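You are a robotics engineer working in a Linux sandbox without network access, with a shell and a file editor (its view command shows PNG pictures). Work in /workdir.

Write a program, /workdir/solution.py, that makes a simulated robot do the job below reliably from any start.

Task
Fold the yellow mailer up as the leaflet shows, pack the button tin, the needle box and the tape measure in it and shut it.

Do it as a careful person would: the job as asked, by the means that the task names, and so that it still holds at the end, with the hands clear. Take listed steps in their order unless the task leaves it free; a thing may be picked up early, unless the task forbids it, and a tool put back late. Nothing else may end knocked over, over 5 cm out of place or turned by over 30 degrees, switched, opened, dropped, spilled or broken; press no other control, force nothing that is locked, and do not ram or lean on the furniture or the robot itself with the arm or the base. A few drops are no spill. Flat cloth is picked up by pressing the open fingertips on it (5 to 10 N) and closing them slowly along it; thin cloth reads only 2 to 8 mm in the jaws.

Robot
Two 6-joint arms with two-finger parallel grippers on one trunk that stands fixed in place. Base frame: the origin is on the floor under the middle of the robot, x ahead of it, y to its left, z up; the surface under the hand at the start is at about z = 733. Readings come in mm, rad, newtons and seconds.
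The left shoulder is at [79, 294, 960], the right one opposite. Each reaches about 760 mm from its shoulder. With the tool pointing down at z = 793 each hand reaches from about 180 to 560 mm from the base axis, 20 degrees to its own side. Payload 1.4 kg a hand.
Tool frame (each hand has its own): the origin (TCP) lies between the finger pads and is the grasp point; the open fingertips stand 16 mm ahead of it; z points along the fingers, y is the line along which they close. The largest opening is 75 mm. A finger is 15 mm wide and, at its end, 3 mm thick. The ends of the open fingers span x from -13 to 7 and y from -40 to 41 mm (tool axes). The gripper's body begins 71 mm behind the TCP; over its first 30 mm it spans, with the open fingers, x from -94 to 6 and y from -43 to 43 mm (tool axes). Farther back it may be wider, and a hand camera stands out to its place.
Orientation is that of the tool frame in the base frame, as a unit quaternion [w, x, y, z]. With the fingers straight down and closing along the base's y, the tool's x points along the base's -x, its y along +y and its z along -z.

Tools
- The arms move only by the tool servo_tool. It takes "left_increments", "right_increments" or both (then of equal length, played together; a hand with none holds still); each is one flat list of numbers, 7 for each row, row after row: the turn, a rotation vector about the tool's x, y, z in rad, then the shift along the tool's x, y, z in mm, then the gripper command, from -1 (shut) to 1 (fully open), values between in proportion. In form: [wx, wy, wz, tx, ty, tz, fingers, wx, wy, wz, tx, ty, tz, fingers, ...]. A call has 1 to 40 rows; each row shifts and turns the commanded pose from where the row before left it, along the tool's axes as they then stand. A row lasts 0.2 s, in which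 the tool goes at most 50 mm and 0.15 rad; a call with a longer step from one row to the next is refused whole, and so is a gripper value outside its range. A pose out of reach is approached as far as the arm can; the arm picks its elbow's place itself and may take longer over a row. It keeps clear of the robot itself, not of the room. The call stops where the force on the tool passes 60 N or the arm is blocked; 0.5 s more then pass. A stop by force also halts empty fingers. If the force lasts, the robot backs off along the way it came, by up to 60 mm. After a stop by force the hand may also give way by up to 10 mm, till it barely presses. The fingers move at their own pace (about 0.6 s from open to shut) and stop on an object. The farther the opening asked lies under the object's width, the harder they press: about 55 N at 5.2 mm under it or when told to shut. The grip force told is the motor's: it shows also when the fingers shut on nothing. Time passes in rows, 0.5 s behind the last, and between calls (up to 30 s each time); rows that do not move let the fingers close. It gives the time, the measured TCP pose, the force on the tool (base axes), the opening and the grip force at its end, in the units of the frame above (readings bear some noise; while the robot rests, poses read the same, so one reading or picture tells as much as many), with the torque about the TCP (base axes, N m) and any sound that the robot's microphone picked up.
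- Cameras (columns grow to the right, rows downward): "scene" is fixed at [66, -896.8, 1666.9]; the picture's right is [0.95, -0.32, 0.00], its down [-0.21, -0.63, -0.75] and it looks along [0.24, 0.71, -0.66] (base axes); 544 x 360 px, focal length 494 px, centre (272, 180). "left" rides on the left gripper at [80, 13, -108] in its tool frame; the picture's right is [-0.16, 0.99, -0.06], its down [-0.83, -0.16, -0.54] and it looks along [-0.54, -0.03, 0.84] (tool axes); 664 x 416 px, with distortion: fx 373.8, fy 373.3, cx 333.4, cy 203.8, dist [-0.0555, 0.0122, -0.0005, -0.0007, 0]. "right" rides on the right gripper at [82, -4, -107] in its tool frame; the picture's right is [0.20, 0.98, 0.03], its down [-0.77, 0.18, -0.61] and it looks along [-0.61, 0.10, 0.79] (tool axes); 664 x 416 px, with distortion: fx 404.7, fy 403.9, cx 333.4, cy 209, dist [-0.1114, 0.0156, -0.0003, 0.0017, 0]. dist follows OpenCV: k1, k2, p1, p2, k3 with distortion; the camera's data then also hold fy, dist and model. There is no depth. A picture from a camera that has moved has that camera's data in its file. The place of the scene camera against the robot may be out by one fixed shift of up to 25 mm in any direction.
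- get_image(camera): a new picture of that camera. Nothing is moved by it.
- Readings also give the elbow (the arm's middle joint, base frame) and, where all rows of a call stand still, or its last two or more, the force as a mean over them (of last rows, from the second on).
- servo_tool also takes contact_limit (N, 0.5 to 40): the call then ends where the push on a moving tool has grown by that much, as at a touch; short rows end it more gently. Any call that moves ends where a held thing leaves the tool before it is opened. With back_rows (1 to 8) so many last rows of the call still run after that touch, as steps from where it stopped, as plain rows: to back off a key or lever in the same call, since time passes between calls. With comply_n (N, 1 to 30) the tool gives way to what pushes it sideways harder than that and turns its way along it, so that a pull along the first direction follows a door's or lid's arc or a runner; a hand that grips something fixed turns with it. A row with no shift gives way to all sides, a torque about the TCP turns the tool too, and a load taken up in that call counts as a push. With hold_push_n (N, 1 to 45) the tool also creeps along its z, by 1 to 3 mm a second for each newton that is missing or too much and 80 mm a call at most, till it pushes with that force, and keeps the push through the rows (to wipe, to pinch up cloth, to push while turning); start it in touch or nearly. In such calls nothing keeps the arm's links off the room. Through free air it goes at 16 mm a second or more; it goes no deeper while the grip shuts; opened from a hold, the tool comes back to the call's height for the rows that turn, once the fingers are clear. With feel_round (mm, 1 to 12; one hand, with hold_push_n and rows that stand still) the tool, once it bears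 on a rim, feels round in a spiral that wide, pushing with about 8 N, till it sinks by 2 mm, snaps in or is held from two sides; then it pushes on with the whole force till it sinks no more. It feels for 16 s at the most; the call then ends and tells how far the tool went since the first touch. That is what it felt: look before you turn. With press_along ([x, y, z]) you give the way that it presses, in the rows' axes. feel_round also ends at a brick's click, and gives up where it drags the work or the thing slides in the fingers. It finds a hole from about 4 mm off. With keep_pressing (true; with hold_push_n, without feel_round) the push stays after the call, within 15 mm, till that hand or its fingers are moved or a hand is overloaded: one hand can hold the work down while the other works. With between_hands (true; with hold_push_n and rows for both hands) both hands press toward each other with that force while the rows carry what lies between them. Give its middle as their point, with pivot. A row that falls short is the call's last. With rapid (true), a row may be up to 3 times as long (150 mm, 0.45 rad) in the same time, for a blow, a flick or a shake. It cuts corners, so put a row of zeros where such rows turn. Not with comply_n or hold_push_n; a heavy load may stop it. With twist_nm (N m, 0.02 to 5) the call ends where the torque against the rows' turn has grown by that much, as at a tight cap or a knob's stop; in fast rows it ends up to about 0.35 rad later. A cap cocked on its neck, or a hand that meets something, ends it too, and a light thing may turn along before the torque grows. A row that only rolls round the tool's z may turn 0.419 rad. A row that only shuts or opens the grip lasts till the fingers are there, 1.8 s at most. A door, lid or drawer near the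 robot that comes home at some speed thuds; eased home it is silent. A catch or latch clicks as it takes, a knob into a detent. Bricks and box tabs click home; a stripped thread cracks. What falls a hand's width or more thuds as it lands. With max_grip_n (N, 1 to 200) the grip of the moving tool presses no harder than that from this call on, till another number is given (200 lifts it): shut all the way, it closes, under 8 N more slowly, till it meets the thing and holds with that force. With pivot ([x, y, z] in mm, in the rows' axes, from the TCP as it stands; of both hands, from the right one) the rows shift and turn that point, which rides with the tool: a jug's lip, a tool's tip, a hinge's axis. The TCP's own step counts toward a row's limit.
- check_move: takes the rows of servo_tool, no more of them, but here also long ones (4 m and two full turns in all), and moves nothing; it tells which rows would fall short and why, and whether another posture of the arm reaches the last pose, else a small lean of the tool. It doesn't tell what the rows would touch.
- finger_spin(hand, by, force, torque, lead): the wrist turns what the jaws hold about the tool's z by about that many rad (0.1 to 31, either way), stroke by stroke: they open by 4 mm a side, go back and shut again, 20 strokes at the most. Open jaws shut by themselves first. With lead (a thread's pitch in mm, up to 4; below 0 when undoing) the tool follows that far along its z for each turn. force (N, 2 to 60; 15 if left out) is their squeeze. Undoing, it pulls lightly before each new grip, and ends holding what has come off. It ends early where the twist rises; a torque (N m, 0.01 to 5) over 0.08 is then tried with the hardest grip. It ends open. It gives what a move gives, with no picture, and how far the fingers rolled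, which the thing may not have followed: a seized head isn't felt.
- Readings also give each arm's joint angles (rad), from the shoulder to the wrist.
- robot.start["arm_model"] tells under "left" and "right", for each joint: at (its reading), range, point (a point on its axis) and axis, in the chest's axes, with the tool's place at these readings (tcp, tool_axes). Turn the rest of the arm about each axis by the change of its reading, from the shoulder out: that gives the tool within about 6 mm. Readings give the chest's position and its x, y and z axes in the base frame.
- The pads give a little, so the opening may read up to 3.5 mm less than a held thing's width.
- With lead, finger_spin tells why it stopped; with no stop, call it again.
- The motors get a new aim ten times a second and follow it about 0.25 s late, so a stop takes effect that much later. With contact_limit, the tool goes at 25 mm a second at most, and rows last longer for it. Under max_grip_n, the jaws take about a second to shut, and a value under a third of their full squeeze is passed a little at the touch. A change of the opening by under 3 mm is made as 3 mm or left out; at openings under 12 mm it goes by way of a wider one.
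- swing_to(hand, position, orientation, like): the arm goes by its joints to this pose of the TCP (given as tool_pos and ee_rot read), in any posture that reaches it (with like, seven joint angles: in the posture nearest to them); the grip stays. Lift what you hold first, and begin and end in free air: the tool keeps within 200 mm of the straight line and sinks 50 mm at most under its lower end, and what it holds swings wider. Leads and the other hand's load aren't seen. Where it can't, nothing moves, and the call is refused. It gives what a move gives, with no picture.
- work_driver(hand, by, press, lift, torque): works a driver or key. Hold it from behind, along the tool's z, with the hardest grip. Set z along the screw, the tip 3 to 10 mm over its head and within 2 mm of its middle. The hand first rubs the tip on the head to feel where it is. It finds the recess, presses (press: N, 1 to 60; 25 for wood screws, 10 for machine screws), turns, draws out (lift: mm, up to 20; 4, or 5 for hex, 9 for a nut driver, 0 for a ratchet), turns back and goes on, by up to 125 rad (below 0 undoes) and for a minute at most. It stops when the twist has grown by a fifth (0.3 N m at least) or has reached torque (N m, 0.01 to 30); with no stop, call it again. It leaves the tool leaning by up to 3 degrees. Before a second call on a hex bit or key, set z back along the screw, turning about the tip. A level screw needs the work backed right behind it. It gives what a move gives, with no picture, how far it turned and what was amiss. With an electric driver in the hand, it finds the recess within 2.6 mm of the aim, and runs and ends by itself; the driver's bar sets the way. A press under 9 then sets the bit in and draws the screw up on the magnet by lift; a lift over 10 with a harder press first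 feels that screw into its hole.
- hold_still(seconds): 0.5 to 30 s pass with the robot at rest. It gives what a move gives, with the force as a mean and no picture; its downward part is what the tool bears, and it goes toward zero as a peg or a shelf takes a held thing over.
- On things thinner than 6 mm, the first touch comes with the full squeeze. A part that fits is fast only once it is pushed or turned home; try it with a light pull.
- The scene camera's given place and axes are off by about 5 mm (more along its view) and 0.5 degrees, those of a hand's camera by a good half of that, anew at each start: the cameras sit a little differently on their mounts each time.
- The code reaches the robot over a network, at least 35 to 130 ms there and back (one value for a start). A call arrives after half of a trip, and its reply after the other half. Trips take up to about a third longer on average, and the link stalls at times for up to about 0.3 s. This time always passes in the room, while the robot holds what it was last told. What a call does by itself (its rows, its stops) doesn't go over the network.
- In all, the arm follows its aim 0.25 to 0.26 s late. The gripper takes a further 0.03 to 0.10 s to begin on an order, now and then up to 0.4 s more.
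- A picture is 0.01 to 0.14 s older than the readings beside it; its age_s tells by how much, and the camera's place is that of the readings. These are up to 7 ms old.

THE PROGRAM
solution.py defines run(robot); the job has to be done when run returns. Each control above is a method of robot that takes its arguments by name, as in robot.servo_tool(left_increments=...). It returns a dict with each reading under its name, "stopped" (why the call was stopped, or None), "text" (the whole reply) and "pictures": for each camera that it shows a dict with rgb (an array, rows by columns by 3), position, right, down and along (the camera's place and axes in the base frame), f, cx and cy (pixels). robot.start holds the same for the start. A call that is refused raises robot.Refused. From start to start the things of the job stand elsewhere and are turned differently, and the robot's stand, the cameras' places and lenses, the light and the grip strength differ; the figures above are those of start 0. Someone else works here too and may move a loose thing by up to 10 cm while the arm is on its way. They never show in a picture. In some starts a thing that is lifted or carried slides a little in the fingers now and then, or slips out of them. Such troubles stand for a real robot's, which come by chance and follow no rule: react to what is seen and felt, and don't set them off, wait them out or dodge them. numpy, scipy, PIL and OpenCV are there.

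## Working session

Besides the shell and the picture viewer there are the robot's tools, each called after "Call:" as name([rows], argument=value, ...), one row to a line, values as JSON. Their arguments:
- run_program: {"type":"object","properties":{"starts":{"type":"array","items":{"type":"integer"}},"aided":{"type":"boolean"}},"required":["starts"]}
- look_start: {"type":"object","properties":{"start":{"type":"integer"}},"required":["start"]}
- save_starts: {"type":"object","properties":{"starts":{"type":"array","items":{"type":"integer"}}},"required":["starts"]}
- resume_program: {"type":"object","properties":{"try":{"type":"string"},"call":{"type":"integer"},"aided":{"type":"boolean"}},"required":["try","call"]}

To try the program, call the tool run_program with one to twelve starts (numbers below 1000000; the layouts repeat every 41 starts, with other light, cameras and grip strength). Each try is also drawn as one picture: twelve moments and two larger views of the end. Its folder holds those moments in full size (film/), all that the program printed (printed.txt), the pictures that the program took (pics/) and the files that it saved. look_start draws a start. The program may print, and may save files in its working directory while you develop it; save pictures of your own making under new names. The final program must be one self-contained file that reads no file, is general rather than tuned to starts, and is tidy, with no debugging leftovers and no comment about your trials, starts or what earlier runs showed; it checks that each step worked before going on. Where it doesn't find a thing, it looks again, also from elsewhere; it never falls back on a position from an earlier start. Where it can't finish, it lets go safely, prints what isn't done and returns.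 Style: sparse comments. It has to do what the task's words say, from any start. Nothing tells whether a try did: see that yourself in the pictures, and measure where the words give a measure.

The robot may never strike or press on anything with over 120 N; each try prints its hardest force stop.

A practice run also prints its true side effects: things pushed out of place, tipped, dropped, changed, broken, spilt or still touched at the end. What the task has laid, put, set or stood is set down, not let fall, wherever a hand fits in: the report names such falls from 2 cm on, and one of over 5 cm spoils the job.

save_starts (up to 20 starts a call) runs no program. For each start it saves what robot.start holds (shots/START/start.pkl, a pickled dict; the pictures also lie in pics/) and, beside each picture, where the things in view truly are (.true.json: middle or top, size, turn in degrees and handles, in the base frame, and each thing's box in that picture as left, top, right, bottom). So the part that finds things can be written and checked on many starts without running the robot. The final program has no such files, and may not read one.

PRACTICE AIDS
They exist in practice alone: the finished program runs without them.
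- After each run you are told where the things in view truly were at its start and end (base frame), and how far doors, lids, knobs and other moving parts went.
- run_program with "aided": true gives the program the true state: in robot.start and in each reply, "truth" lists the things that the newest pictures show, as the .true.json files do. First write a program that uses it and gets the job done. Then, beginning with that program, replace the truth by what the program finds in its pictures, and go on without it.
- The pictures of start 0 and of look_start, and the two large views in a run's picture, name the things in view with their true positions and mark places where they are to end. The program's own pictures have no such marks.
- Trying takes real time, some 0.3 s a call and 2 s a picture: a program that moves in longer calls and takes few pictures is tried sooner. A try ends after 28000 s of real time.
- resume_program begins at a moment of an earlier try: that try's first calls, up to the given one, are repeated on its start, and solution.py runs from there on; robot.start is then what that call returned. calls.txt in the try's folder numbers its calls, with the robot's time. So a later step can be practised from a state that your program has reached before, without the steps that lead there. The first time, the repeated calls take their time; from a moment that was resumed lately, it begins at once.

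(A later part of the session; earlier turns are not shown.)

Call:
run_program(starts=[0,1,2,3,4,8,9,39], aided=true)

```text
start 0: the program ran to its end; ended at 1217 s after 801 calls; force stops 0; side effects: none; picture: runs/107_start0/film.png
truly, at the start (base frame, mm): yellow mailer middle [418.0, -3.0, 735.0], turned -28.0 degrees; button tin middle [293.0, 209.0, 746.0], turned -171.0 degrees; yellow mailer inside top [420.0, 1.0, 736.0], turned -28.0 degrees; needle box middle [635.0, 321.0, 744.0], turned 172.0 degrees; tape measure middle [477.0, -244.0, 743.0], turned -159.0 degrees; yellow mailer left lid wing middle [404.0, 200.0, 735.0], turned to 0.0 degrees (shut 90.0, open 0.0); yellow mailer left back ear middle [351.0, 129.0, 735.0], turned to 0.0 degrees (shut 90.0, open 0.0); yellow mailer left wall top middle [279.0, 70.0, 735.0], turned to 0.0 degrees (shut 90.0, open 0.0); yellow mailer left inner wall middle [252.0, 84.0, 735.0], turned to 0.0 degrees (shut 90.0, open 0.0); yellow mailer left outer wall middle [306.0, 56.0, 735.0], turned to -0.0 degrees (shut 90.0, open 0.0); yellow mailer front wall middle [378.0, -79.0, 735.0], turned to 0.0 degrees (shut 90.0, open 0.0); yellow mailer left front ear middle [271.0, -22.0, 735.0], turned to -0.0 degrees (shut 90.0, open 0.0); yellow mailer lid middle [498.0, 149.0, 735.0], turned to -0.0 degrees (shut 90.0, open 0.0); yellow mailer back wall middle [458.0, 74.0, 735.0], turned to -0.0 degrees (shut 90.0, open 0.0); yellow mailer tuck flap middle [536.0, 221.0, 735.0], turned to -0.0 degrees (shut 90.0, open 0.0); yellow mailer right front ear middle [485.0, -135.0, 735.0], turned to -0.0 degrees (shut 90.0, open 0.0)
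truly, at the end (base frame, mm): yellow mailer middle [398.0, -7.0, 735.0], turned -85.0 degrees; yellow mailer left wall top middle [389.0, 88.0, 790.0], turned to 93.8 degrees (shut 90.0, open 0.0); yellow mailer right wall top middle [407.0, -101.0, 790.0], turned to 80.6 degrees (shut 90.0, open 0.0); yellow mailer left outer wall middle [389.0, 91.0, 763.0], turned to 89.5 degrees (shut 90.0, open 0.0); yellow mailer left lid wing middle [390.0, 80.0, 767.0], turned to 88.9 degrees (shut 90.0, open 0.0); yellow mailer left inner wall middle [390.0, 84.0, 762.0], turned to 85.4 degrees (shut 90.0, open 0.0); yellow mailer right outer wall middle [407.0, -105.0, 763.0], turned to 89.6 degrees (shut 90.0, open 0.0); yellow mailer right lid wing middle [406.0, -94.0, 767.0], turned to 89.2 degrees (shut 90.0, open 0.0); yellow mailer right inner wall middle [406.0, -98.0, 764.0], turned to 98.6 degrees (shut 90.0, open 0.0); yellow mailer lid middle [399.0, -7.0, 787.0], turned to 91.3 degrees (shut 90.0, open 0.0); yellow mailer front wall middle [339.0, -12.0, 762.0], turned to 89.3 degrees (shut 90.0, open 0.0); yellow mailer tuck flap middle [342.0, -12.0, 761.0], turned to 88.2 degrees (shut 90.0, open 0.0); yellow mailer back wall middle [456.0, -1.0, 762.0], turned to 91.0 degrees (shut 90.0, open 0.0)
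truly, parts that move: yellow mailer left lid wing turns from 90 (shut) to 0 (open) degrees: 0 at the start, -2.8 to 147.8 on the way, 88.9 at the end; yellow mailer left back ear turns from 90 (shut) to 0 (open) degrees: 0 at the start, 0 to 151.4 on the way, 89.5 at the end; yellow mailer left wall top turns from 90 (shut) to 0 (open) degrees: 0 at the start, 0 to 99.6 on the way, 93.8 at the end; yellow mailer left inner wall turns from 90 (shut) to 0 (open) degrees: 0 at the start, 0 to 99 on the way, 85.4 at the end; yellow mailer left outer wall turns from 90 (shut) to 0 (open) degrees: -0 at the start, -0 to 90.5 on the way, 89.5 at the end; yellow mailer front wall turns from 90 (shut) to 0 (open) degrees: 0 at the start, 0 to 139.8 on the way, 89.3 at the end; yellow mailer left front ear turns from 90 (shut) to 0 (open) degrees: -0 at the start, -10.8 to 152.3 on the way, 89.5 at the end; yellow mailer lid turns from 90 (shut) to 0 (open) degrees: -0 at the start, -4 to 91.3 on the way, 91.3 at the end

start 1: the program ran to its end; ended at 1062 s after 739 calls; force stops 0; side effects: none; picture: runs/107_start1/film.png
truly, at the start (base frame, mm): yellow mailer middle [433.0, 0.0, 728.0], turned -83.0 degrees; button tin middle [448.0, 339.0, 739.0], turned -164.0 degrees; yellow mailer inside top [437.0, 1.0, 730.0], turned -83.0 degrees; needle box middle [546.0, 213.0, 738.0], turned 33.0 degrees; tape measure middle [559.0, -429.0, 736.0], turned 149.0 degrees; yellow mailer right front ear middle [364.0, -131.0, 728.0], turned to -0.0 degrees (shut 90.0, open 0.0); yellow mailer front wall middle [348.0, -11.0, 728.0], turned to 0.0 degrees (shut 90.0, open 0.0); yellow mailer right outer wall middle [449.0, -125.0, 728.0], turned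 to -0.0 degrees (shut 90.0, open 0.0); yellow mailer right wall top middle [453.0, -155.0, 728.0], turned to 0.0 degrees (shut 90.0, open 0.0); yellow mailer right inner wall middle [457.0, -186.0, 728.0], turned to 0.0 degrees (shut 90.0, open 0.0); yellow mailer left front ear middle [333.0, 109.0, 728.0], turned to -0.0 degrees (shut 90.0, open 0.0); yellow mailer right back ear middle [533.0, -109.0, 728.0], turned to 0.0 degrees (shut 90.0, open 0.0); yellow mailer back wall middle [519.0, 11.0, 728.0], turned to -0.0 degrees (shut 90.0, open 0.0); yellow mailer left outer wall middle [417.0, 125.0, 728.0], turned to -0.0 degrees (shut 90.0, open 0.0); yellow mailer left wall top middle [413.0, 156.0, 728.0], turned to 0.0 degrees (shut 90.0, open 0.0); yellow mailer left back ear middle [503.0, 131.0, 728.0], turned to 0.0 degrees (shut 90.0, open 0.0)
truly, at the end (base frame, mm): yellow mailer middle [412.0, -4.0, 728.0], turned -88.0 degrees; button tin middle [448.0, 339.0, 739.0], turned -164.0 degrees; yellow mailer inside top [416.0, -4.0, 730.0], turned -88.0 degrees; tape measure middle [559.0, -429.0, 736.0], turned 149.0 degrees; yellow mailer right wall top middle [415.0, -99.0, 784.0], turned to 80.7 degrees (shut 90.0, open 0.0); yellow mailer left wall top middle [410.0, 91.0, 783.0], turned to 93.6 degrees (shut 90.0, open 0.0); yellow mailer left lid wing middle [469.0, 105.0, 842.0], turned to 0.0 degrees (shut 90.0, open 0.0); yellow mailer right front ear middle [381.0, -100.0, 755.0], turned to 89.5 degrees (shut 90.0, open 0.0); yellow mailer right lid wing middle [475.0, -109.0, 842.0], turned to 0.0 degrees (shut 90.0, open 0.0); yellow mailer right outer wall middle [415.0, -102.0, 756.0], turned to 89.6 degrees (shut 90.0, open 0.0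); yellow mailer left outer wall middle [409.0, 95.0, 756.0], turned to 89.5 degrees (shut 90.0, open 0.0); yellow mailer right inner wall middle [415.0, -95.0, 757.0], turned to 98.5 degrees (shut 90.0, open 0.0); yellow mailer left inner wall middle [410.0, 88.0, 756.0], turned to 85.7 degrees (shut 90.0, open 0.0); yellow mailer front wall middle [353.0, -5.0, 756.0], turned to 89.2 degrees (shut 90.0, open 0.0); yellow mailer tuck flap middle [474.0, -2.0, 922.0], turned to -0.0 degrees (shut 90.0, open 0.0); yellow mailer lid middle [472.0, -2.0, 841.0], turned to -0.8 degrees (shut 90.0, open 0.0)
truly, parts that move: yellow mailer right front ear turns from 90 (shut) to 0 (open) degrees: -0 at the start, -7.7 to 152 on the way, 89.5 at the end; yellow mailer front wall turns from 90 (shut) to 0 (open) degrees: 0 at the start, 0 to 138.4 on the way, 89.2 at the end; yellow mailer right outer wall turns from 90 (shut) to 0 (open) degrees: -0 at the start, -0 to 90.5 on the way, 89.6 at the end; yellow mailer right wall top turns from 90 (shut) to 0 (open) degrees: 0 at the start, 0 to 97.8 on the way, 80.7 at the end; yellow mailer right inner wall turns from 90 (shut) to 0 (open) degrees: 0 at the start, 0 to 109.2 on the way, 98.5 at the end; yellow mailer left front ear turns from 90 (shut) to 0 (open) degrees: -0 at the start, -7.7 to 159.9 on the way, 89.5 at the end; yellow mailer right back ear turns from 90 (shut) to 0 (open) degrees: 0 at the start, 0 to 154.4 on the way, 89.5 at the end; yellow mailer back wall turns from 90 (shut) to 0 (open) degrees: -0 at the start, -0 to 91.4 on the way, 89.8 at the end

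start 2: the program ran to its end; ended at 2346 s after 1518 calls; force stops 0; side effects: none; picture: runs/107_start2/film.png
truly, at the start (base frame, mm): yellow mailer middle [437.0, -53.0, 734.0], turned 151.0 degrees; button tin middle [419.0, -336.0, 743.0], turned -101.0 degrees; yellow mailer inside top [435.0, -57.0, 735.0], turned 151.0 degrees; needle box middle [426.0, 322.0, 742.0], turned 106.0 degrees; tape measure middle [273.0, 272.0, 742.0], turned -146.0 degrees; yellow mailer right back ear middle [289.0, -69.0, 734.0], turned to 0.0 degrees (shut 90.0, open 0.0); yellow mailer right lid wing middle [259.0, -152.0, 734.0], turned to 0.0 degrees (shut 90.0, open 0.0); yellow mailer back wall middle [394.0, -129.0, 734.0], turned to -0.0 degrees (shut 90.0, open 0.0); yellow mailer lid middle [353.0, -203.0, 734.0], turned to -0.0 degrees (shut 90.0, open 0.0); yellow mailer right outer wall middle [327.0, 8.0, 734.0], turned to -0.0 degrees (shut 90.0, open 0.0); yellow mailer right wall top middle [300.0, 23.0, 734.0], turned to 0.0 degrees (shut 90.0, open 0.0); yellow mailer right inner wall middle [273.0, 38.0, 734.0], turned to 0.0 degrees (shut 90.0, open 0.0); yellow mailer right front ear middle [373.0, 80.0, 734.0], turned to -0.0 degrees (shut 90.0, open 0.0); yellow mailer tuck flap middle [313.0, -274.0, 734.0], turned to -0.0 degrees (shut 90.0, open 0.0); yellow mailer left lid wing middle [446.0, -257.0, 734.0], turned to 0.0 degrees (shut 90.0, open 0.0); yellow mailer left back ear middle [501.0, -187.0, 734.0], turned to 0.0 degrees (shut 90.0, open 0.0)
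truly, at the end (base frame, mm): yellow mailer middle [365.0, 11.0, 734.0], turned -102.0 degrees; button tin middle [398.0, -424.0, 743.0], turned -116.0 degrees; yellow mailer inside top [369.0, 10.0, 735.0], turned -102.0 degrees; needle box middle [387.0, 388.0, 742.0], turned -163.0 degrees; tape measure middle [394.0, 493.0, 742.0], turned -48.0 degrees; yellow mailer right wall top middle [336.0, -119.0, 780.0], turned to 34.4 degrees (shut 90.0, open 0.0); yellow mailer right inner wall middle [342.0, -95.0, 795.0], turned to 70.0 degrees (shut 90.0, open 0.0); yellow mailer left front ear middle [348.0, 113.0, 764.0], turned to 88.4 degrees (shut 90.0, open 0.0); yellow mailer right outer wall middle [340.0, -102.0, 755.0], turned to 51.2 degrees (shut 90.0, open 0.0); yellow mailer right front ear middle [307.0, -75.0, 764.0], turned to 85.8 degrees (shut 90.0, open 0.0); yellow mailer right back ear middle [401.0, -94.0, 771.0], turned to 89.5 degrees (shut 90.0, open 0.0); yellow mailer left wall top middle [399.0, 164.0, 734.0], turned to -0.0 degrees (shut 90.0, open 0.0); yellow mailer left outer wall middle [392.0, 134.0, 734.0], turned to 0.3 degrees (shut 90.0, open 0.0); yellow mailer left inner wall middle [405.0, 194.0, 734.0], turned to -0.0 degrees (shut 90.0, open 0.0); yellow mailer right lid wing middle [478.0, -123.0, 814.0], turned to -1.4 degrees (shut 90.0, open 0.0); yellow mailer front wall middle [303.0, 25.0, 761.0], turned to 80.3 degrees (shut 90.0, open 0.0)
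truly, parts that move: yellow mailer right back ear turns from 90 (shut) to 0 (open) degrees: 0 at the start, 0 to 152.3 on the way, 89.5 at the end; yellow mailer right lid wing turns from 90 (shut) to 0 (open) degrees: 0 at the start, -5.4 to 1.1 on the way, -1.4 at the end; yellow mailer back wall turns from 90 (shut) to 0 (open) degrees: -0 at the start, -0 to 92.2 on the way, 46.9 at the end; yellow mailer lid turns from 90 (shut) to 0 (open) degrees: -0 at the start, -4.8 to -0 on the way, -3.5 at the end; yellow mailer right outer wall turns from 90 (shut) to 0 (open) degrees: -0 at the start, -0 to 90.5 on the way, 51.2 at the end; yellow mailer right wall top turns from 90 (shut) to 0 (open) degrees: 0 at the start, 0 to 92 on the way, 34.4 at the end; yellow mailer right inner wall turns from 90 (shut) to 0 (open) degrees: 0 at the start, -1.8 to 120.3 on the way, 70 at the end; yellow mailer right front ear turns from 90 (shut) to 0 (open) degrees: -0 at the start, -4.4 to 152 on the way, 85.8 at the end

start 3: the program ran to its end; ended at 2225 s after 1411 calls; force stops 0; side effects: none; picture: runs/107_start3/film.png
truly, at the start (base frame, mm): yellow mailer middle [318.0, -76.0, 722.0], turned -117.0 degrees; button tin middle [369.0, -339.0, 733.0], turned -159.0 degrees; yellow mailer inside top [322.0, -78.0, 724.0], turned -117.0 degrees; needle box middle [561.0, 268.0, 731.0], turned -28.0 degrees; tape measure middle [339.0, 230.0, 730.0], turned -120.0 degrees; yellow mailer left inner wall middle [404.0, 90.0, 722.0], turned to 0.0 degrees (shut 90.0, open 0.0); yellow mailer left wall top middle [390.0, 63.0, 722.0], turned to 0.0 degrees (shut 90.0, open 0.0); yellow mailer left front ear middle [298.0, 70.0, 722.0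], turned to -0.0 degrees (shut 90.0, open 0.0); yellow mailer left outer wall middle [376.0, 35.0, 722.0], turned to -0.0 degrees (shut 90.0, open 0.0); yellow mailer front wall middle [241.0, -37.0, 722.0], turned to 0.0 degrees (shut 90.0, open 0.0); yellow mailer left back ear middle [449.0, -8.0, 722.0], turned to 0.0 degrees (shut 90.0, open 0.0); yellow mailer right front ear middle [187.0, -145.0, 722.0], turned to -0.0 degrees (shut 90.0, open 0.0); yellow mailer right outer wall middle [260.0, -188.0, 722.0], turned to -0.0 degrees (shut 90.0, open 0.0); yellow mailer right wall top middle [246.0, -216.0, 722.0], turned to 0.0 degrees (shut 90.0, open 0.0); yellow mailer back wall middle [395.0, -116.0, 722.0], turned to -0.0 degrees (shut 90.0, open 0.0); yellow mailer right inner wall middle [232.0, -243.0, 722.0], turned to 0.0 degrees (shut 90.0, open 0.0)
truly, at the end (base frame, mm): yellow mailer middle [382.0, -12.0, 722.0], turned -92.0 degrees; button tin middle [389.0, -388.0, 733.0], turned -151.0 degrees; yellow mailer inside top [386.0, -12.0, 724.0], turned -92.0 degrees; needle box middle [391.0, 382.0, 731.0], turned 14.0 degrees; yellow mailer right inner wall middle [378.0, -121.0, 783.0], turned to 65.1 degrees (shut 90.0, open 0.0); yellow mailer right wall top middle [377.0, -145.0, 768.0], turned to 39.4 degrees (shut 90.0, open 0.0); yellow mailer right front ear middle [339.0, -106.0, 754.0], turned to 87.1 degrees (shut 90.0, open 0.0); yellow mailer left front ear middle [346.0, 90.0, 754.0], turned to 77.9 degrees (shut 90.0, open 0.0); yellow mailer right outer wall middle [378.0, -128.0, 743.0], turned to 50.2 degrees (shut 90.0, open 0.0); yellow mailer left inner wall middle [390.0, 175.0, 723.0], turned to -0.0 degrees (shut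 90.0, open 0.0); yellow mailer left wall top middle [389.0, 145.0, 723.0], turned to -0.0 degrees (shut 90.0, open 0.0); yellow mailer left outer wall middle [387.0, 114.0, 722.0], turned to 0.5 degrees (shut 90.0, open 0.0); yellow mailer right back ear middle [436.0, -109.0, 759.0], turned to 88.5 degrees (shut 90.0, open 0.0); yellow mailer left back ear middle [444.0, 82.0, 759.0], turned to 88.3 degrees (shut 90.0, open 0.0); yellow mailer front wall middle [317.0, -9.0, 749.0], turned to 76.9 degrees (shut 90.0, open 0.0); yellow mailer right lid wing middle [513.0, -124.0, 807.0], turned to 1.2 degrees (shut 90.0, open 0.0)
truly, parts that move: yellow mailer left inner wall turns from 90 (shut) to 0 (open) degrees: 0 at the start, 0 to 0 on the way, -0 at the end; yellow mailer left wall top turns from 90 (shut) to 0 (open) degrees: 0 at the start, 0 to 0.1 on the way, -0 at the end; yellow mailer left front ear turns from 90 (shut) to 0 (open) degrees: -0 at the start, -9.6 to 153.3 on the way, 77.9 at the end; yellow mailer left outer wall turns from 90 (shut) to 0 (open) degrees: -0 at the start, -0 to 11.4 on the way, 0.5 at the end; yellow mailer front wall turns from 90 (shut) to 0 (open) degrees: 0 at the start, 0 to 139.2 on the way, 76.9 at the end; yellow mailer left back ear turns from 90 (shut) to 0 (open) degrees: 0 at the start, 0 to 150.3 on the way, 88.3 at the end; yellow mailer right front ear turns from 90 (shut) to 0 (open) degrees: -0 at the start, -9.6 to 155.5 on the way, 87.1 at the end; yellow mailer right outer wall turns from 90 (shut) to 0 (open) degrees: -0 at the start, -0 to 91.2 on the way, 50.2 at the end

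start 4: the program ran to its end; ended at 1820 s after 1183 calls; force stops 0; side effects: none; picture: runs/107_start4/film.png
truly, at the start (base frame, mm): yellow mailer middle [360.0, 58.0, 727.0], turned -43.0 degrees; button tin middle [295.0, 305.0, 737.0], turned -67.0 degrees; yellow mailer inside top [363.0, 61.0, 729.0], turned -43.0 degrees; needle box middle [454.0, 328.0, 736.0], turned 26.0 degrees; tape measure middle [537.0, -203.0, 735.0], turned -159.0 degrees; yellow mailer left back ear middle [330.0, 203.0, 727.0], turned to 0.0 degrees (shut 90.0, open 0.0); yellow mailer front wall middle [301.0, -5.0, 727.0], turned to 0.0 degrees (shut 90.0, open 0.0); yellow mailer right front ear middle [390.0, -87.0, 727.0], turned to -0.0 degrees (shut 90.0, open 0.0); yellow mailer left lid wing middle [400.0, 258.0, 727.0], turned to 0.0 degrees (shut 90.0, open 0.0); yellow mailer left wall top middle [245.0, 166.0, 727.0], turned to 0.0 degrees (shut 90.0, open 0.0); yellow mailer left outer wall middle [268.0, 145.0, 727.0], turned to -0.0 degrees (shut 90.0, open 0.0); yellow mailer left inner wall middle [223.0, 186.0, 727.0], turned to 0.0 degrees (shut 90.0, open 0.0); yellow mailer right outer wall middle [452.0, -28.0, 727.0], turned to -0.0 degrees (shut 90.0, open 0.0); yellow mailer back wall middle [419.0, 122.0, 727.0], turned to -0.0 degrees (shut 90.0, open 0.0); yellow mailer right wall top middle [474.0, -49.0, 727.0], turned to 0.0 degrees (shut 90.0, open 0.0); yellow mailer lid middle [477.0, 183.0, 727.0], turned to -0.0 degrees (shut 90.0, open 0.0)
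truly, at the end (base frame, mm): yellow mailer middle [395.0, -46.0, 727.0], turned -89.0 degrees; button tin middle [403.0, 483.0, 737.0], turned 21.0 degrees; yellow mailer inside top [399.0, -46.0, 729.0], turned -89.0 degrees; needle box middle [399.0, 382.0, 736.0], turned 14.0 degrees; tape measure middle [391.0, -391.0, 735.0], turned 175.0 degrees; yellow mailer right inner wall middle [398.0, -165.0, 788.0], turned to 75.5 degrees (shut 90.0, open 0.0); yellow mailer right wall top middle [399.0, -185.0, 769.0], turned to 23.5 degrees (shut 90.0, open 0.0); yellow mailer right front ear middle [360.0, -146.0, 757.0], turned to 78.7 degrees (shut 90.0, open 0.0); yellow mailer right outer wall middle [398.0, -164.0, 747.0], turned to 43.3 degrees (shut 90.0, open 0.0); yellow mailer left inner wall middle [391.0, 142.0, 728.0], turned to -0.0 degrees (shut 90.0, open 0.0); yellow mailer left front ear middle [356.0, 48.0, 757.0], turned to 89.8 degrees (shut 90.0, open 0.0); yellow mailer left wall top middle [392.0, 111.0, 728.0], turned to 0.0 degrees (shut 90.0, open 0.0); yellow mailer right back ear middle [457.0, -140.0, 764.0], turned to 88.1 degrees (shut 90.0, open 0.0); yellow mailer front wall middle [332.0, -47.0, 754.0], turned to 81.5 degrees (shut 90.0, open 0.0); yellow mailer left outer wall middle [392.0, 80.0, 728.0], turned to 0.0 degrees (shut 90.0, open 0.0); yellow mailer left back ear middle [452.0, 53.0, 764.0], turned to 85.0 degrees (shut 90.0, open 0.0)
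truly, parts that move: yellow mailer left back ear turns from 90 (shut) to 0 (open) degrees: 0 at the start, 0 to 154.6 on the way, 85 at the end; yellow mailer front wall turns from 90 (shut) to 0 (open) degrees: 0 at the start, 0 to 138.3 on the way, 81.5 at the end; yellow mailer right front ear turns from 90 (shut) to 0 (open) degrees: -0 at the start, -7.7 to 153.4 on the way, 78.7 at the end; yellow mailer left lid wing turns from 90 (shut) to 0 (open) degrees: 0 at the start, 0 to 0 on the way, 0 at the end; yellow mailer left wall top turns from 90 (shut) to 0 (open) degrees: 0 at the start, 0 to 0 on the way, 0 at the end; yellow mailer left outer wall turns from 90 (shut) to 0 (open) degrees: -0 at the start, -0 to 11.7 on the way, 0 at the end; yellow mailer left inner wall turns from 90 (shut) to 0 (open) degrees: 0 at the start, 0 to 0 on the way, -0 at the end; yellow mailer right outer wall turns from 90 (shut) to 0 (open) degrees: -0 at the start, -0 to 90.5 on the way, 43.3 at the end

start 8: the program ran to its end; ended at 2269 s after 1448 calls; force stops 0; side effects: none; picture: runs/107_start8/film.png
truly, at the start (base frame, mm): yellow mailer middle [353.0, -96.0, 737.0], turned -76.0 degrees; button tin middle [445.0, 303.0, 748.0], turned 2.0 degrees; yellow mailer inside top [356.0, -95.0, 739.0], turned -76.0 degrees; needle box middle [254.0, 182.0, 746.0], turned -10.0 degrees; tape measure middle [679.0, -266.0, 745.0], turned 151.0 degrees; yellow mailer right outer wall middle [384.0, -218.0, 737.0], turned to -0.0 degrees (shut 90.0, open 0.0); yellow mailer right front ear middle [300.0, -234.0, 737.0], turned to -0.0 degrees (shut 90.0, open 0.0); yellow mailer left inner wall middle [306.0, 85.0, 737.0], turned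 to 0.0 degrees (shut 90.0, open 0.0); yellow mailer right wall top middle [391.0, -248.0, 737.0], turned to 0.0 degrees (shut 90.0, open 0.0); yellow mailer left wall top middle [314.0, 56.0, 737.0], turned to 0.0 degrees (shut 90.0, open 0.0); yellow mailer right inner wall middle [399.0, -278.0, 737.0], turned to 0.0 degrees (shut 90.0, open 0.0); yellow mailer left outer wall middle [321.0, 26.0, 737.0], turned to -0.0 degrees (shut 90.0, open 0.0); yellow mailer front wall middle [269.0, -117.0, 737.0], turned to 0.0 degrees (shut 90.0, open 0.0); yellow mailer right back ear middle [465.0, -192.0, 737.0], turned to 0.0 degrees (shut 90.0, open 0.0); yellow mailer left back ear middle [405.0, 42.0, 737.0], turned to 0.0 degrees (shut 90.0, open 0.0); yellow mailer left front ear middle [240.0, 0.0, 737.0], turned to -0.0 degrees (shut 90.0, open 0.0)
truly, at the end (base frame, mm): yellow mailer middle [404.0, 8.0, 737.0], turned -86.0 degrees; button tin middle [391.0, 391.0, 748.0], turned 16.0 degrees; yellow mailer inside top [408.0, 9.0, 739.0], turned -86.0 degrees; tape measure middle [679.0, -266.0, 745.0], turned 151.0 degrees; yellow mailer right inner wall middle [411.0, -100.0, 799.0], turned to 71.3 degrees (shut 90.0, open 0.0); yellow mailer right wall top middle [412.0, -124.0, 784.0], turned to 32.0 degrees (shut 90.0, open 0.0); yellow mailer left front ear middle [360.0, 101.0, 768.0], turned to 88.6 degrees (shut 90.0, open 0.0); yellow mailer right front ear middle [372.0, -91.0, 768.0], turned to 85.3 degrees (shut 90.0, open 0.0); yellow mailer right outer wall middle [411.0, -107.0, 759.0], turned to 51.4 degrees (shut 90.0, open 0.0); yellow mailer left inner wall middle [393.0, 195.0, 738.0], turned to -0.0 degrees (shut 90.0, open 0.0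); yellow mailer left wall top middle [394.0, 165.0, 738.0], turned to -0.0 degrees (shut 90.0, open 0.0); yellow mailer left outer wall middle [396.0, 134.0, 737.0], turned to 0.4 degrees (shut 90.0, open 0.0); yellow mailer left back ear middle [456.0, 108.0, 774.0], turned to 86.4 degrees (shut 90.0, open 0.0); yellow mailer right back ear middle [468.0, -84.0, 774.0], turned to 87.9 degrees (shut 90.0, open 0.0); yellow mailer front wall middle [340.0, 4.0, 764.0], turned to 79.7 degrees (shut 90.0, open 0.0); yellow mailer left lid wing middle [535.0, 124.0, 820.0], turned to 0.0 degrees (shut 90.0, open 0.0)
truly, parts that move: yellow mailer right outer wall turns from 90 (shut) to 0 (open) degrees: -0 at the start, -0 to 90.5 on the way, 51.4 at the end; yellow mailer right front ear turns from 90 (shut) to 0 (open) degrees: -0 at the start, -4.7 to 149.3 on the way, 85.3 at the end; yellow mailer left inner wall turns from 90 (shut) to 0 (open) degrees: 0 at the start, 0 to 0 on the way, -0 at the end; yellow mailer right wall top turns from 90 (shut) to 0 (open) degrees: 0 at the start, 0 to 70.4 on the way, 32 at the end; yellow mailer left wall top turns from 90 (shut) to 0 (open) degrees: 0 at the start, 0 to 0 on the way, -0 at the end; yellow mailer right inner wall turns from 90 (shut) to 0 (open) degrees: 0 at the start, 0 to 121.8 on the way, 71.3 at the end; yellow mailer left outer wall turns from 90 (shut) to 0 (open) degrees: -0 at the start, -0 to 5.5 on the way, 0.4 at the end; yellow mailer front wall turns from 90 (shut) to 0 (open) degrees: 0 at the start, 0 to 136.9 on the way, 79.7 at the end

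start 9: the program ran to its end; ended at 1272 s after 835 calls; force stops 0; side effects: none; picture: runs/107_start9/film.png
truly, at the start (base frame, mm): yellow mailer middle [390.0, -36.0, 725.0], turned -81.0 degrees; button tin middle [422.0, 281.0, 736.0], turned -75.0 degrees; yellow mailer inside top [394.0, -35.0, 726.0], turned -81.0 degrees; needle box middle [299.0, 303.0, 733.0], turned -35.0 degrees; tape measure middle [499.0, -330.0, 734.0], turned -57.0 degrees; yellow mailer right outer wall middle [410.0, -160.0, 725.0], turned to -0.0 degrees (shut 90.0, open 0.0); yellow mailer right front ear middle [325.0, -168.0, 725.0], turned to -0.0 degrees (shut 90.0, open 0.0); yellow mailer right wall top middle [415.0, -191.0, 725.0], turned to 0.0 degrees (shut 90.0, open 0.0); yellow mailer right inner wall middle [419.0, -220.0, 725.0], turned to 0.0 degrees (shut 90.0, open 0.0); yellow mailer front wall middle [305.0, -49.0, 725.0], turned to 0.0 degrees (shut 90.0, open 0.0); yellow mailer right back ear middle [493.0, -142.0, 725.0], turned to 0.0 degrees (shut 90.0, open 0.0); yellow mailer left inner wall middle [361.0, 149.0, 725.0], turned to 0.0 degrees (shut 90.0, open 0.0); yellow mailer back wall middle [476.0, -22.0, 725.0], turned to -0.0 degrees (shut 90.0, open 0.0); yellow mailer left wall top middle [366.0, 119.0, 725.0], turned to 0.0 degrees (shut 90.0, open 0.0); yellow mailer left front ear middle [287.0, 71.0, 725.0], turned to -0.0 degrees (shut 90.0, open 0.0); yellow mailer left outer wall middle [370.0, 89.0, 725.0], turned to -0.0 degrees (shut 90.0, open 0.0)
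truly, at the end (base frame, mm): yellow mailer middle [411.0, 4.0, 725.0], turned -85.0 degrees; yellow mailer left wall top middle [403.0, 99.0, 780.0], turned to 92.9 degrees (shut 90.0, open 0.0); yellow mailer right wall top middle [420.0, -91.0, 780.0], turned to 86.6 degrees (shut 90.0, open 0.0); yellow mailer left outer wall middle [402.0, 102.0, 753.0], turned to 89.5 degrees (shut 90.0, open 0.0); yellow mailer left lid wing middle [403.0, 91.0, 758.0], turned to 88.9 degrees (shut 90.0, open 0.0); yellow mailer left inner wall middle [403.0, 95.0, 753.0], turned to 86.3 degrees (shut 90.0, open 0.0); yellow mailer right outer wall middle [420.0, -94.0, 753.0], turned to 89.5 degrees (shut 90.0, open 0.0); yellow mailer right lid wing middle [419.0, -83.0, 758.0], turned to 88.9 degrees (shut 90.0, open 0.0); yellow mailer right inner wall middle [420.0, -87.0, 753.0], turned to 92.6 degrees (shut 90.0, open 0.0); yellow mailer lid middle [412.0, 4.0, 778.0], turned to 90.9 degrees (shut 90.0, open 0.0); yellow mailer front wall middle [352.0, -2.0, 752.0], turned to 89.1 degrees (shut 90.0, open 0.0); yellow mailer back wall middle [469.0, 9.0, 753.0], turned to 91.4 degrees (shut 90.0, open 0.0)
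truly, parts that move: yellow mailer right outer wall turns from 90 (shut) to 0 (open) degrees: -0 at the start, -0 to 90.5 on the way, 89.5 at the end; yellow mailer right front ear turns from 90 (shut) to 0 (open) degrees: -0 at the start, -8.8 to 147.1 on the way, 89.5 at the end; yellow mailer right wall top turns from 90 (shut) to 0 (open) degrees: 0 at the start, 0 to 99.1 on the way, 86.6 at the end; yellow mailer right inner wall turns from 90 (shut) to 0 (open) degrees: 0 at the start, 0 to 109.8 on the way, 92.6 at the end; yellow mailer front wall turns from 90 (shut) to 0 (open) degrees: 0 at the start, 0 to 138.9 on the way, 89.1 at the end; yellow mailer right back ear turns from 90 (shut) to 0 (open) degrees: 0 at the start, 0 to 153 on the way, 89.5 at the end; yellow mailer left inner wall turns from 90 (shut) to 0 (open) degrees: 0 at the start, 0 to 101.9 on the way, 86.3 at the end; yellow mailer back wall turns from 90 (shut) to 0 (open) degrees: -0 at the start, -0 to 91.4 on the way, 91.4 at the end

start 39: the program ran to its end; ended at 2330 s after 1523 calls; force stops 0; side effects: none; picture: runs/107_start39/film.png
truly, at the start (base frame, mm): yellow mailer middle [322.0, -16.0, 722.0], turned -4.0 degrees; button tin middle [330.0, -239.0, 733.0], turned -27.0 degrees; yellow mailer inside top [322.0, -12.0, 724.0], turned -4.0 degrees; needle box middle [427.0, 341.0, 730.0], turned 53.0 degrees; tape measure middle [234.0, 400.0, 730.0], turned -136.0 degrees; yellow mailer front wall middle [315.0, -102.0, 722.0], turned to 0.0 degrees (shut 90.0, open 0.0); yellow mailer tuck flap middle [340.0, 236.0, 722.0], turned to -0.0 degrees (shut 90.0, open 0.0); yellow mailer lid middle [334.0, 155.0, 722.0], turned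 to -0.0 degrees (shut 90.0, open 0.0); yellow mailer right front ear middle [436.0, -110.0, 722.0], turned to -0.0 degrees (shut 90.0, open 0.0); yellow mailer left lid wing middle [228.0, 164.0, 722.0], turned to 0.0 degrees (shut 90.0, open 0.0); yellow mailer right lid wing middle [441.0, 149.0, 722.0], turned to 0.0 degrees (shut 90.0, open 0.0); yellow mailer right outer wall middle [447.0, -25.0, 722.0], turned to -0.0 degrees (shut 90.0, open 0.0); yellow mailer back wall middle [328.0, 71.0, 722.0], turned to -0.0 degrees (shut 90.0, open 0.0); yellow mailer left front ear middle [195.0, -92.0, 722.0], turned to -0.0 degrees (shut 90.0, open 0.0); yellow mailer left outer wall middle [196.0, -7.0, 722.0], turned to -0.0 degrees (shut 90.0, open 0.0); yellow mailer right wall top middle [478.0, -27.0, 722.0], turned to 0.0 degrees (shut 90.0, open 0.0)
truly, at the end (base frame, mm): yellow mailer middle [397.0, 5.0, 722.0], turned -89.0 degrees; button tin middle [408.0, -382.0, 733.0], turned -99.0 degrees; yellow mailer inside top [401.0, 6.0, 724.0], turned -89.0 degrees; needle box middle [388.0, 391.0, 730.0], turned 16.0 degrees; tape measure middle [234.0, 400.0, 730.0], turned -136.0 degrees; yellow mailer right inner wall middle [398.0, -103.0, 784.0], turned to 70.9 degrees (shut 90.0, open 0.0); yellow mailer right wall top middle [398.0, -127.0, 769.0], turned to 32.2 degrees (shut 90.0, open 0.0); yellow mailer right front ear middle [360.0, -92.0, 752.0], turned to 86.0 degrees (shut 90.0, open 0.0); yellow mailer left front ear middle [357.0, 103.0, 752.0], turned to 83.0 degrees (shut 90.0, open 0.0); yellow mailer right outer wall middle [398.0, -110.0, 744.0], turned to 51.5 degrees (shut 90.0, open 0.0); yellow mailer left inner wall middle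 [394.0, 193.0, 722.0], turned to -0.0 degrees (shut 90.0, open 0.0); yellow mailer left wall top middle [394.0, 162.0, 722.0], turned to -0.0 degrees (shut 90.0, open 0.0); yellow mailer left outer wall middle [395.0, 131.0, 722.0], turned to 0.3 degrees (shut 90.0, open 0.0); yellow mailer right back ear middle [456.0, -90.0, 759.0], turned to 87.3 degrees (shut 90.0, open 0.0); yellow mailer left back ear middle [453.0, 102.0, 759.0], turned to 89.0 degrees (shut 90.0, open 0.0); yellow mailer front wall middle [333.0, 5.0, 749.0], turned to 80.7 degrees (shut 90.0, open 0.0)
truly, parts that move: yellow mailer front wall turns from 90 (shut) to 0 (open) degrees: 0 at the start, 0 to 137.2 on the way, 80.7 at the end; yellow mailer tuck flap turns from 90 (shut) to 0 (open) degrees: -0 at the start, -0 to -0 on the way, 0 at the end; yellow mailer lid turns from 90 (shut) to 0 (open) degrees: -0 at the start, -1.5 to 1.3 on the way, 0.2 at the end; yellow mailer right front ear turns from 90 (shut) to 0 (open) degrees: -0 at the start, -5.4 to 152.2 on the way, 86 at the end; yellow mailer left lid wing turns from 90 (shut) to 0 (open) degrees: 0 at the start, 0 to 0 on the way, 0 at the end; yellow mailer right lid wing turns from 90 (shut) to 0 (open) degrees: 0 at the start, -3.8 to 12.4 on the way, 9.6 at the end; yellow mailer right outer wall turns from 90 (shut) to 0 (open) degrees: -0 at the start, -0 to 90.5 on the way, 51.5 at the end; yellow mailer back wall turns from 90 (shut) to 0 (open) degrees: -0 at the start, -0 to 91.8 on the way, 47.1 at the end
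```

```bash
cd /workdir && cat ov.sh lg.sh && cat src/sides.py && for s in 0 1 2 3 4 8 9 39; do echo == $s; tail -3 runs/107_start$s/printed.txt | cut -c1-200; done
```

```text
# overview of the newest run (or run $1)
n=${1:-$(ls runs | tail -1 | cut -c1-3)}; for d in runs/${n}_start*; do echo "== $d $(grep '^CK' $d/log.txt | awk '{printf "%s:%s ",$2,$NF}') $(tail -1 $d/log.txt)"; grep -E '>>|Error|  !' $d/log.txt | grep -v "heard: [a-z ,]*click" | cut -c1-${2:-150} | head -${3:-10}; done
# lg.sh [start glob] [grep pattern] : logs of the newest run
n=$(ls runs | tail -1 | cut -c1-3); for d in runs/${n}_start${1:-*}; do echo "== $d"; grep -E "${2:-.}" $d/log.txt | cut -c1-230; done


ROLL = ' outer', ' top', ' inner'


def rolled(wall, curl, r):
    """A point on the outside of the right inner wall, and that wall's axes."""
    R, t = fold({'right outer': wall, 'right top': 0.8 * curl, 'right inner': 0.2 * curl})['right inner']
    return R @ vec(160.1 + r, -3, -1.5) + t, R


def astride(tilt):
    """Tool axes with the pads along the right wall, pointing in by this tilt and leaning away from the lid."""
    return ry(tilt) @ stance(-90, 90, 27)


class Sides(Walls):
    """Rolls the side walls over the ears and locks their tabs in the slots."""

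    def braced(self, s, force):
        return self.aim(s).moved(push=self.way(s, -force, 0, -16))

    def prop_back(self, s):
        """Holds the back wall upright, and the mailer down, by a back ear."""
        pinch = self.take_ear(s, 25, 27)
        self.go({s: [self.swung(pinch, (0, 59, 1.5), rx(a), (0, 0, -min(2 + a / 3, 9)))
                     for a in np.linspace(0, 91 - self.box['back'], 8)]}, 50)
        self.go({s: self.aim(s).moved(push=-16 * UP)})
        self.box['back'] = 90

    def clamp_side(self, s):
        def pinch(z, gap, force=0):
            return self.pose(s, (95, 0.45 * (25 - z), z), (-90, 90, 26), gap, push=(0, 0, -force))

        self.go({s: [pinch(85, 36), pinch(25, 36)]})
        if not 5 < self.grip(s) < 14:
            raise Trouble('the side wall is not in the fingers')
        self.go({s: pinch(25, 0, 16)})

    def raise_side(self, s):
        """Lifts the wall by its edge on the lower finger, and starts its curl."""
        def under(wall, curl, force=0.0):
            edge, R = rolled(wall, curl, 51.6)
            p = edge - ry(-max(45, wall + curl)) @ vec(16, 3, 0)
            return self.pose(s, p, astride(45), 44, (1, 0, 0), force * R[:, 2])

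        wall, holding = self.box[HAND[s] + ' outer'], self.aim(-s)
        start = under(max(10, wall - 8), 0)
        if wall < 20:
            # Tipping the whole blank a little lifts the flat wall's edge over the fingertip.
            self.go({-s: self.swung(holding, (-98 * s, 0, 0), ry(-5 * s), (0, 0, -10))})
        self.go({s: [start.moved(self.way(s, 30, 0, 70)), start.moved(self.way(s, 30, 0, 0)), start]})
        self.go({s: under(max(14, wall), 8, 0.5), -s: holding}, 50)
        self.go({s: [under(a, 18 + a / 11, 1 + a / 110) for a in np.linspace(max(25, wall), 90, 5)]}, 70)
        self.go({s: [under(90, 50, 3), under(90, 80, 3.6)], -s: self.braced(-s, 2)}, 50)
        self.rig.wait(5)
        self.go({s: [under(90, 50, 1), under(75, 32), under(55, 26), under(55, 26).moved(self.way(s, 45, 0, 35))],
                 -s: holding}, 70)
        self.box.update({HAND[s] + part: a for part, a in zip(ROLL, (52, 42, 3))})

    def roll_side(self, s):
        """The upper finger rolls the inner wall over while the lower one keeps the outer wall upright."""
        def upper(wall, curl, force=0.0):
            return self.pose(s, rolled(wall, curl, 18)[0] + 2 * UP, astride(50), 42, (-1, 0, 0), (-force, 0, 0))

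        def lower(z, tilt, gap):
            return self.pose(s, (100, -3, z), astride(tilt), gap, (1, 0, 0), (-tilt / 20, 0, 0))

        wall, top, inner = (self.box[HAND[s] + part] for part in ROLL)
        curl = np.clip(top + inner, 50, 80)
        start = upper(wall - 12, curl)
        self.go({s: [start.moved(self.way(s, 35, 0, 75)), start.moved(self.way(s, 35, 0, 15)), start]})
        self.go({s: [upper(a, curl, a / 36) for a in np.linspace(wall, 90, 4)],
                 -s: [self.braced(-s, force) for force in (0, 1, 2)]}, 50)
        way = [upper(90, a, 2.5) for a in np.arange(curl + 15, 80, 15)] + [lower(*step) for step in (
            (30, 50, 42), (25, 42, 40), (22, 33, 38), (19, 22, 35), (16, 11, 32), (12, 0, 30))]
        self.rig.bear(HAND[s], [(pose, -UP) for pose in way], 4, 12, 40)
        down = self.at(s).p[2] < way[-1].p[2] + 10
        self.go({s: self.at(s).moved(gap=30), -s: self.braced(-s, 0)}, 40)
        if not down:
            self.grip(s, 50)
            self.go({s: upper(60, 30).moved(gap=50)}, 60)
        return down

    def lock_side(self, s):
        """Closes the doubled wall in small steps, so that its tabs come to rest over their slots and drop in."""
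        def pinch(z, gap, force=0):
            return self.pose(s, (95, -3, z), astride(0), gap, push=(0, 0, -force))

        clicks = self.rig.clicks
        self.go({s: pinch(11, 30)}, 40, rest=1)
        for gap in np.arange(12.5, 8, -0.7):
            self.grip(s, gap + 4)
            self.grip(s, gap)
            if self.rig.clicks > clicks:
                break
        else:
            self.grip(s, 14)
            self.go({s: pinch(19, 14)}, 40, rest=1)
            self.grip(s, force=10)
            self.go({s: pinch(19, 0, 22)}, rest=4)
        self.let_go(s, 35)

    def seat_side(self, s):
        def top(z, force=0):
            return self.pose(s, (90.5, -4, z), astride(0), push=(0, 0, -force))

        self.go({s: [top(75), top(63)]})
        self.rig.settle(HAND[s])
        self.go({s: [top(59, force) for force in np.repeat((6, 16, 24), 3)] + [top(59), top(90)]})

    def fold_side(self, s):
        creases, front = {HAND[s] + part: (0, 90) for part in ROLL}, {'front': (70, 100)}
        self.centre_tray({'back': (20, 95), **front})
        if self.box[HAND[-s] + ' outer'] > 80:
            self.clamp_side(-s)
        else:
            self.prop_back(-s)
        clicks, presses = self.rig.clicks, 0
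        for _ in range(9):
            self.look([s], creases)
            wall, *curl = (self.box[name] for name in creases)
            if wall > 72 and sum(curl) > 135:
                self.box.update(dict.fromkeys([*creases, HAND[s] + ' back ear', HAND[s] + ' front ear'], 90))
                if presses >= (1 if self.rig.clicks >= clicks + 2 else 3):
                    return self.let_go(-s, 36)
                self.look([s], front)
                self.seat_side(s)
                presses += 1
            elif wall < 25 or sum(curl) < 12:
                self.raise_side(s)
            elif self.roll_side(s):
                self.lock_side(s)
                presses = 0
            self.park(s)
        raise Trouble('the %s side wall does not lock' % HAND[s])
== 0
== 1
== 2
== 3
== 4
== 8
== 9
== 39
```

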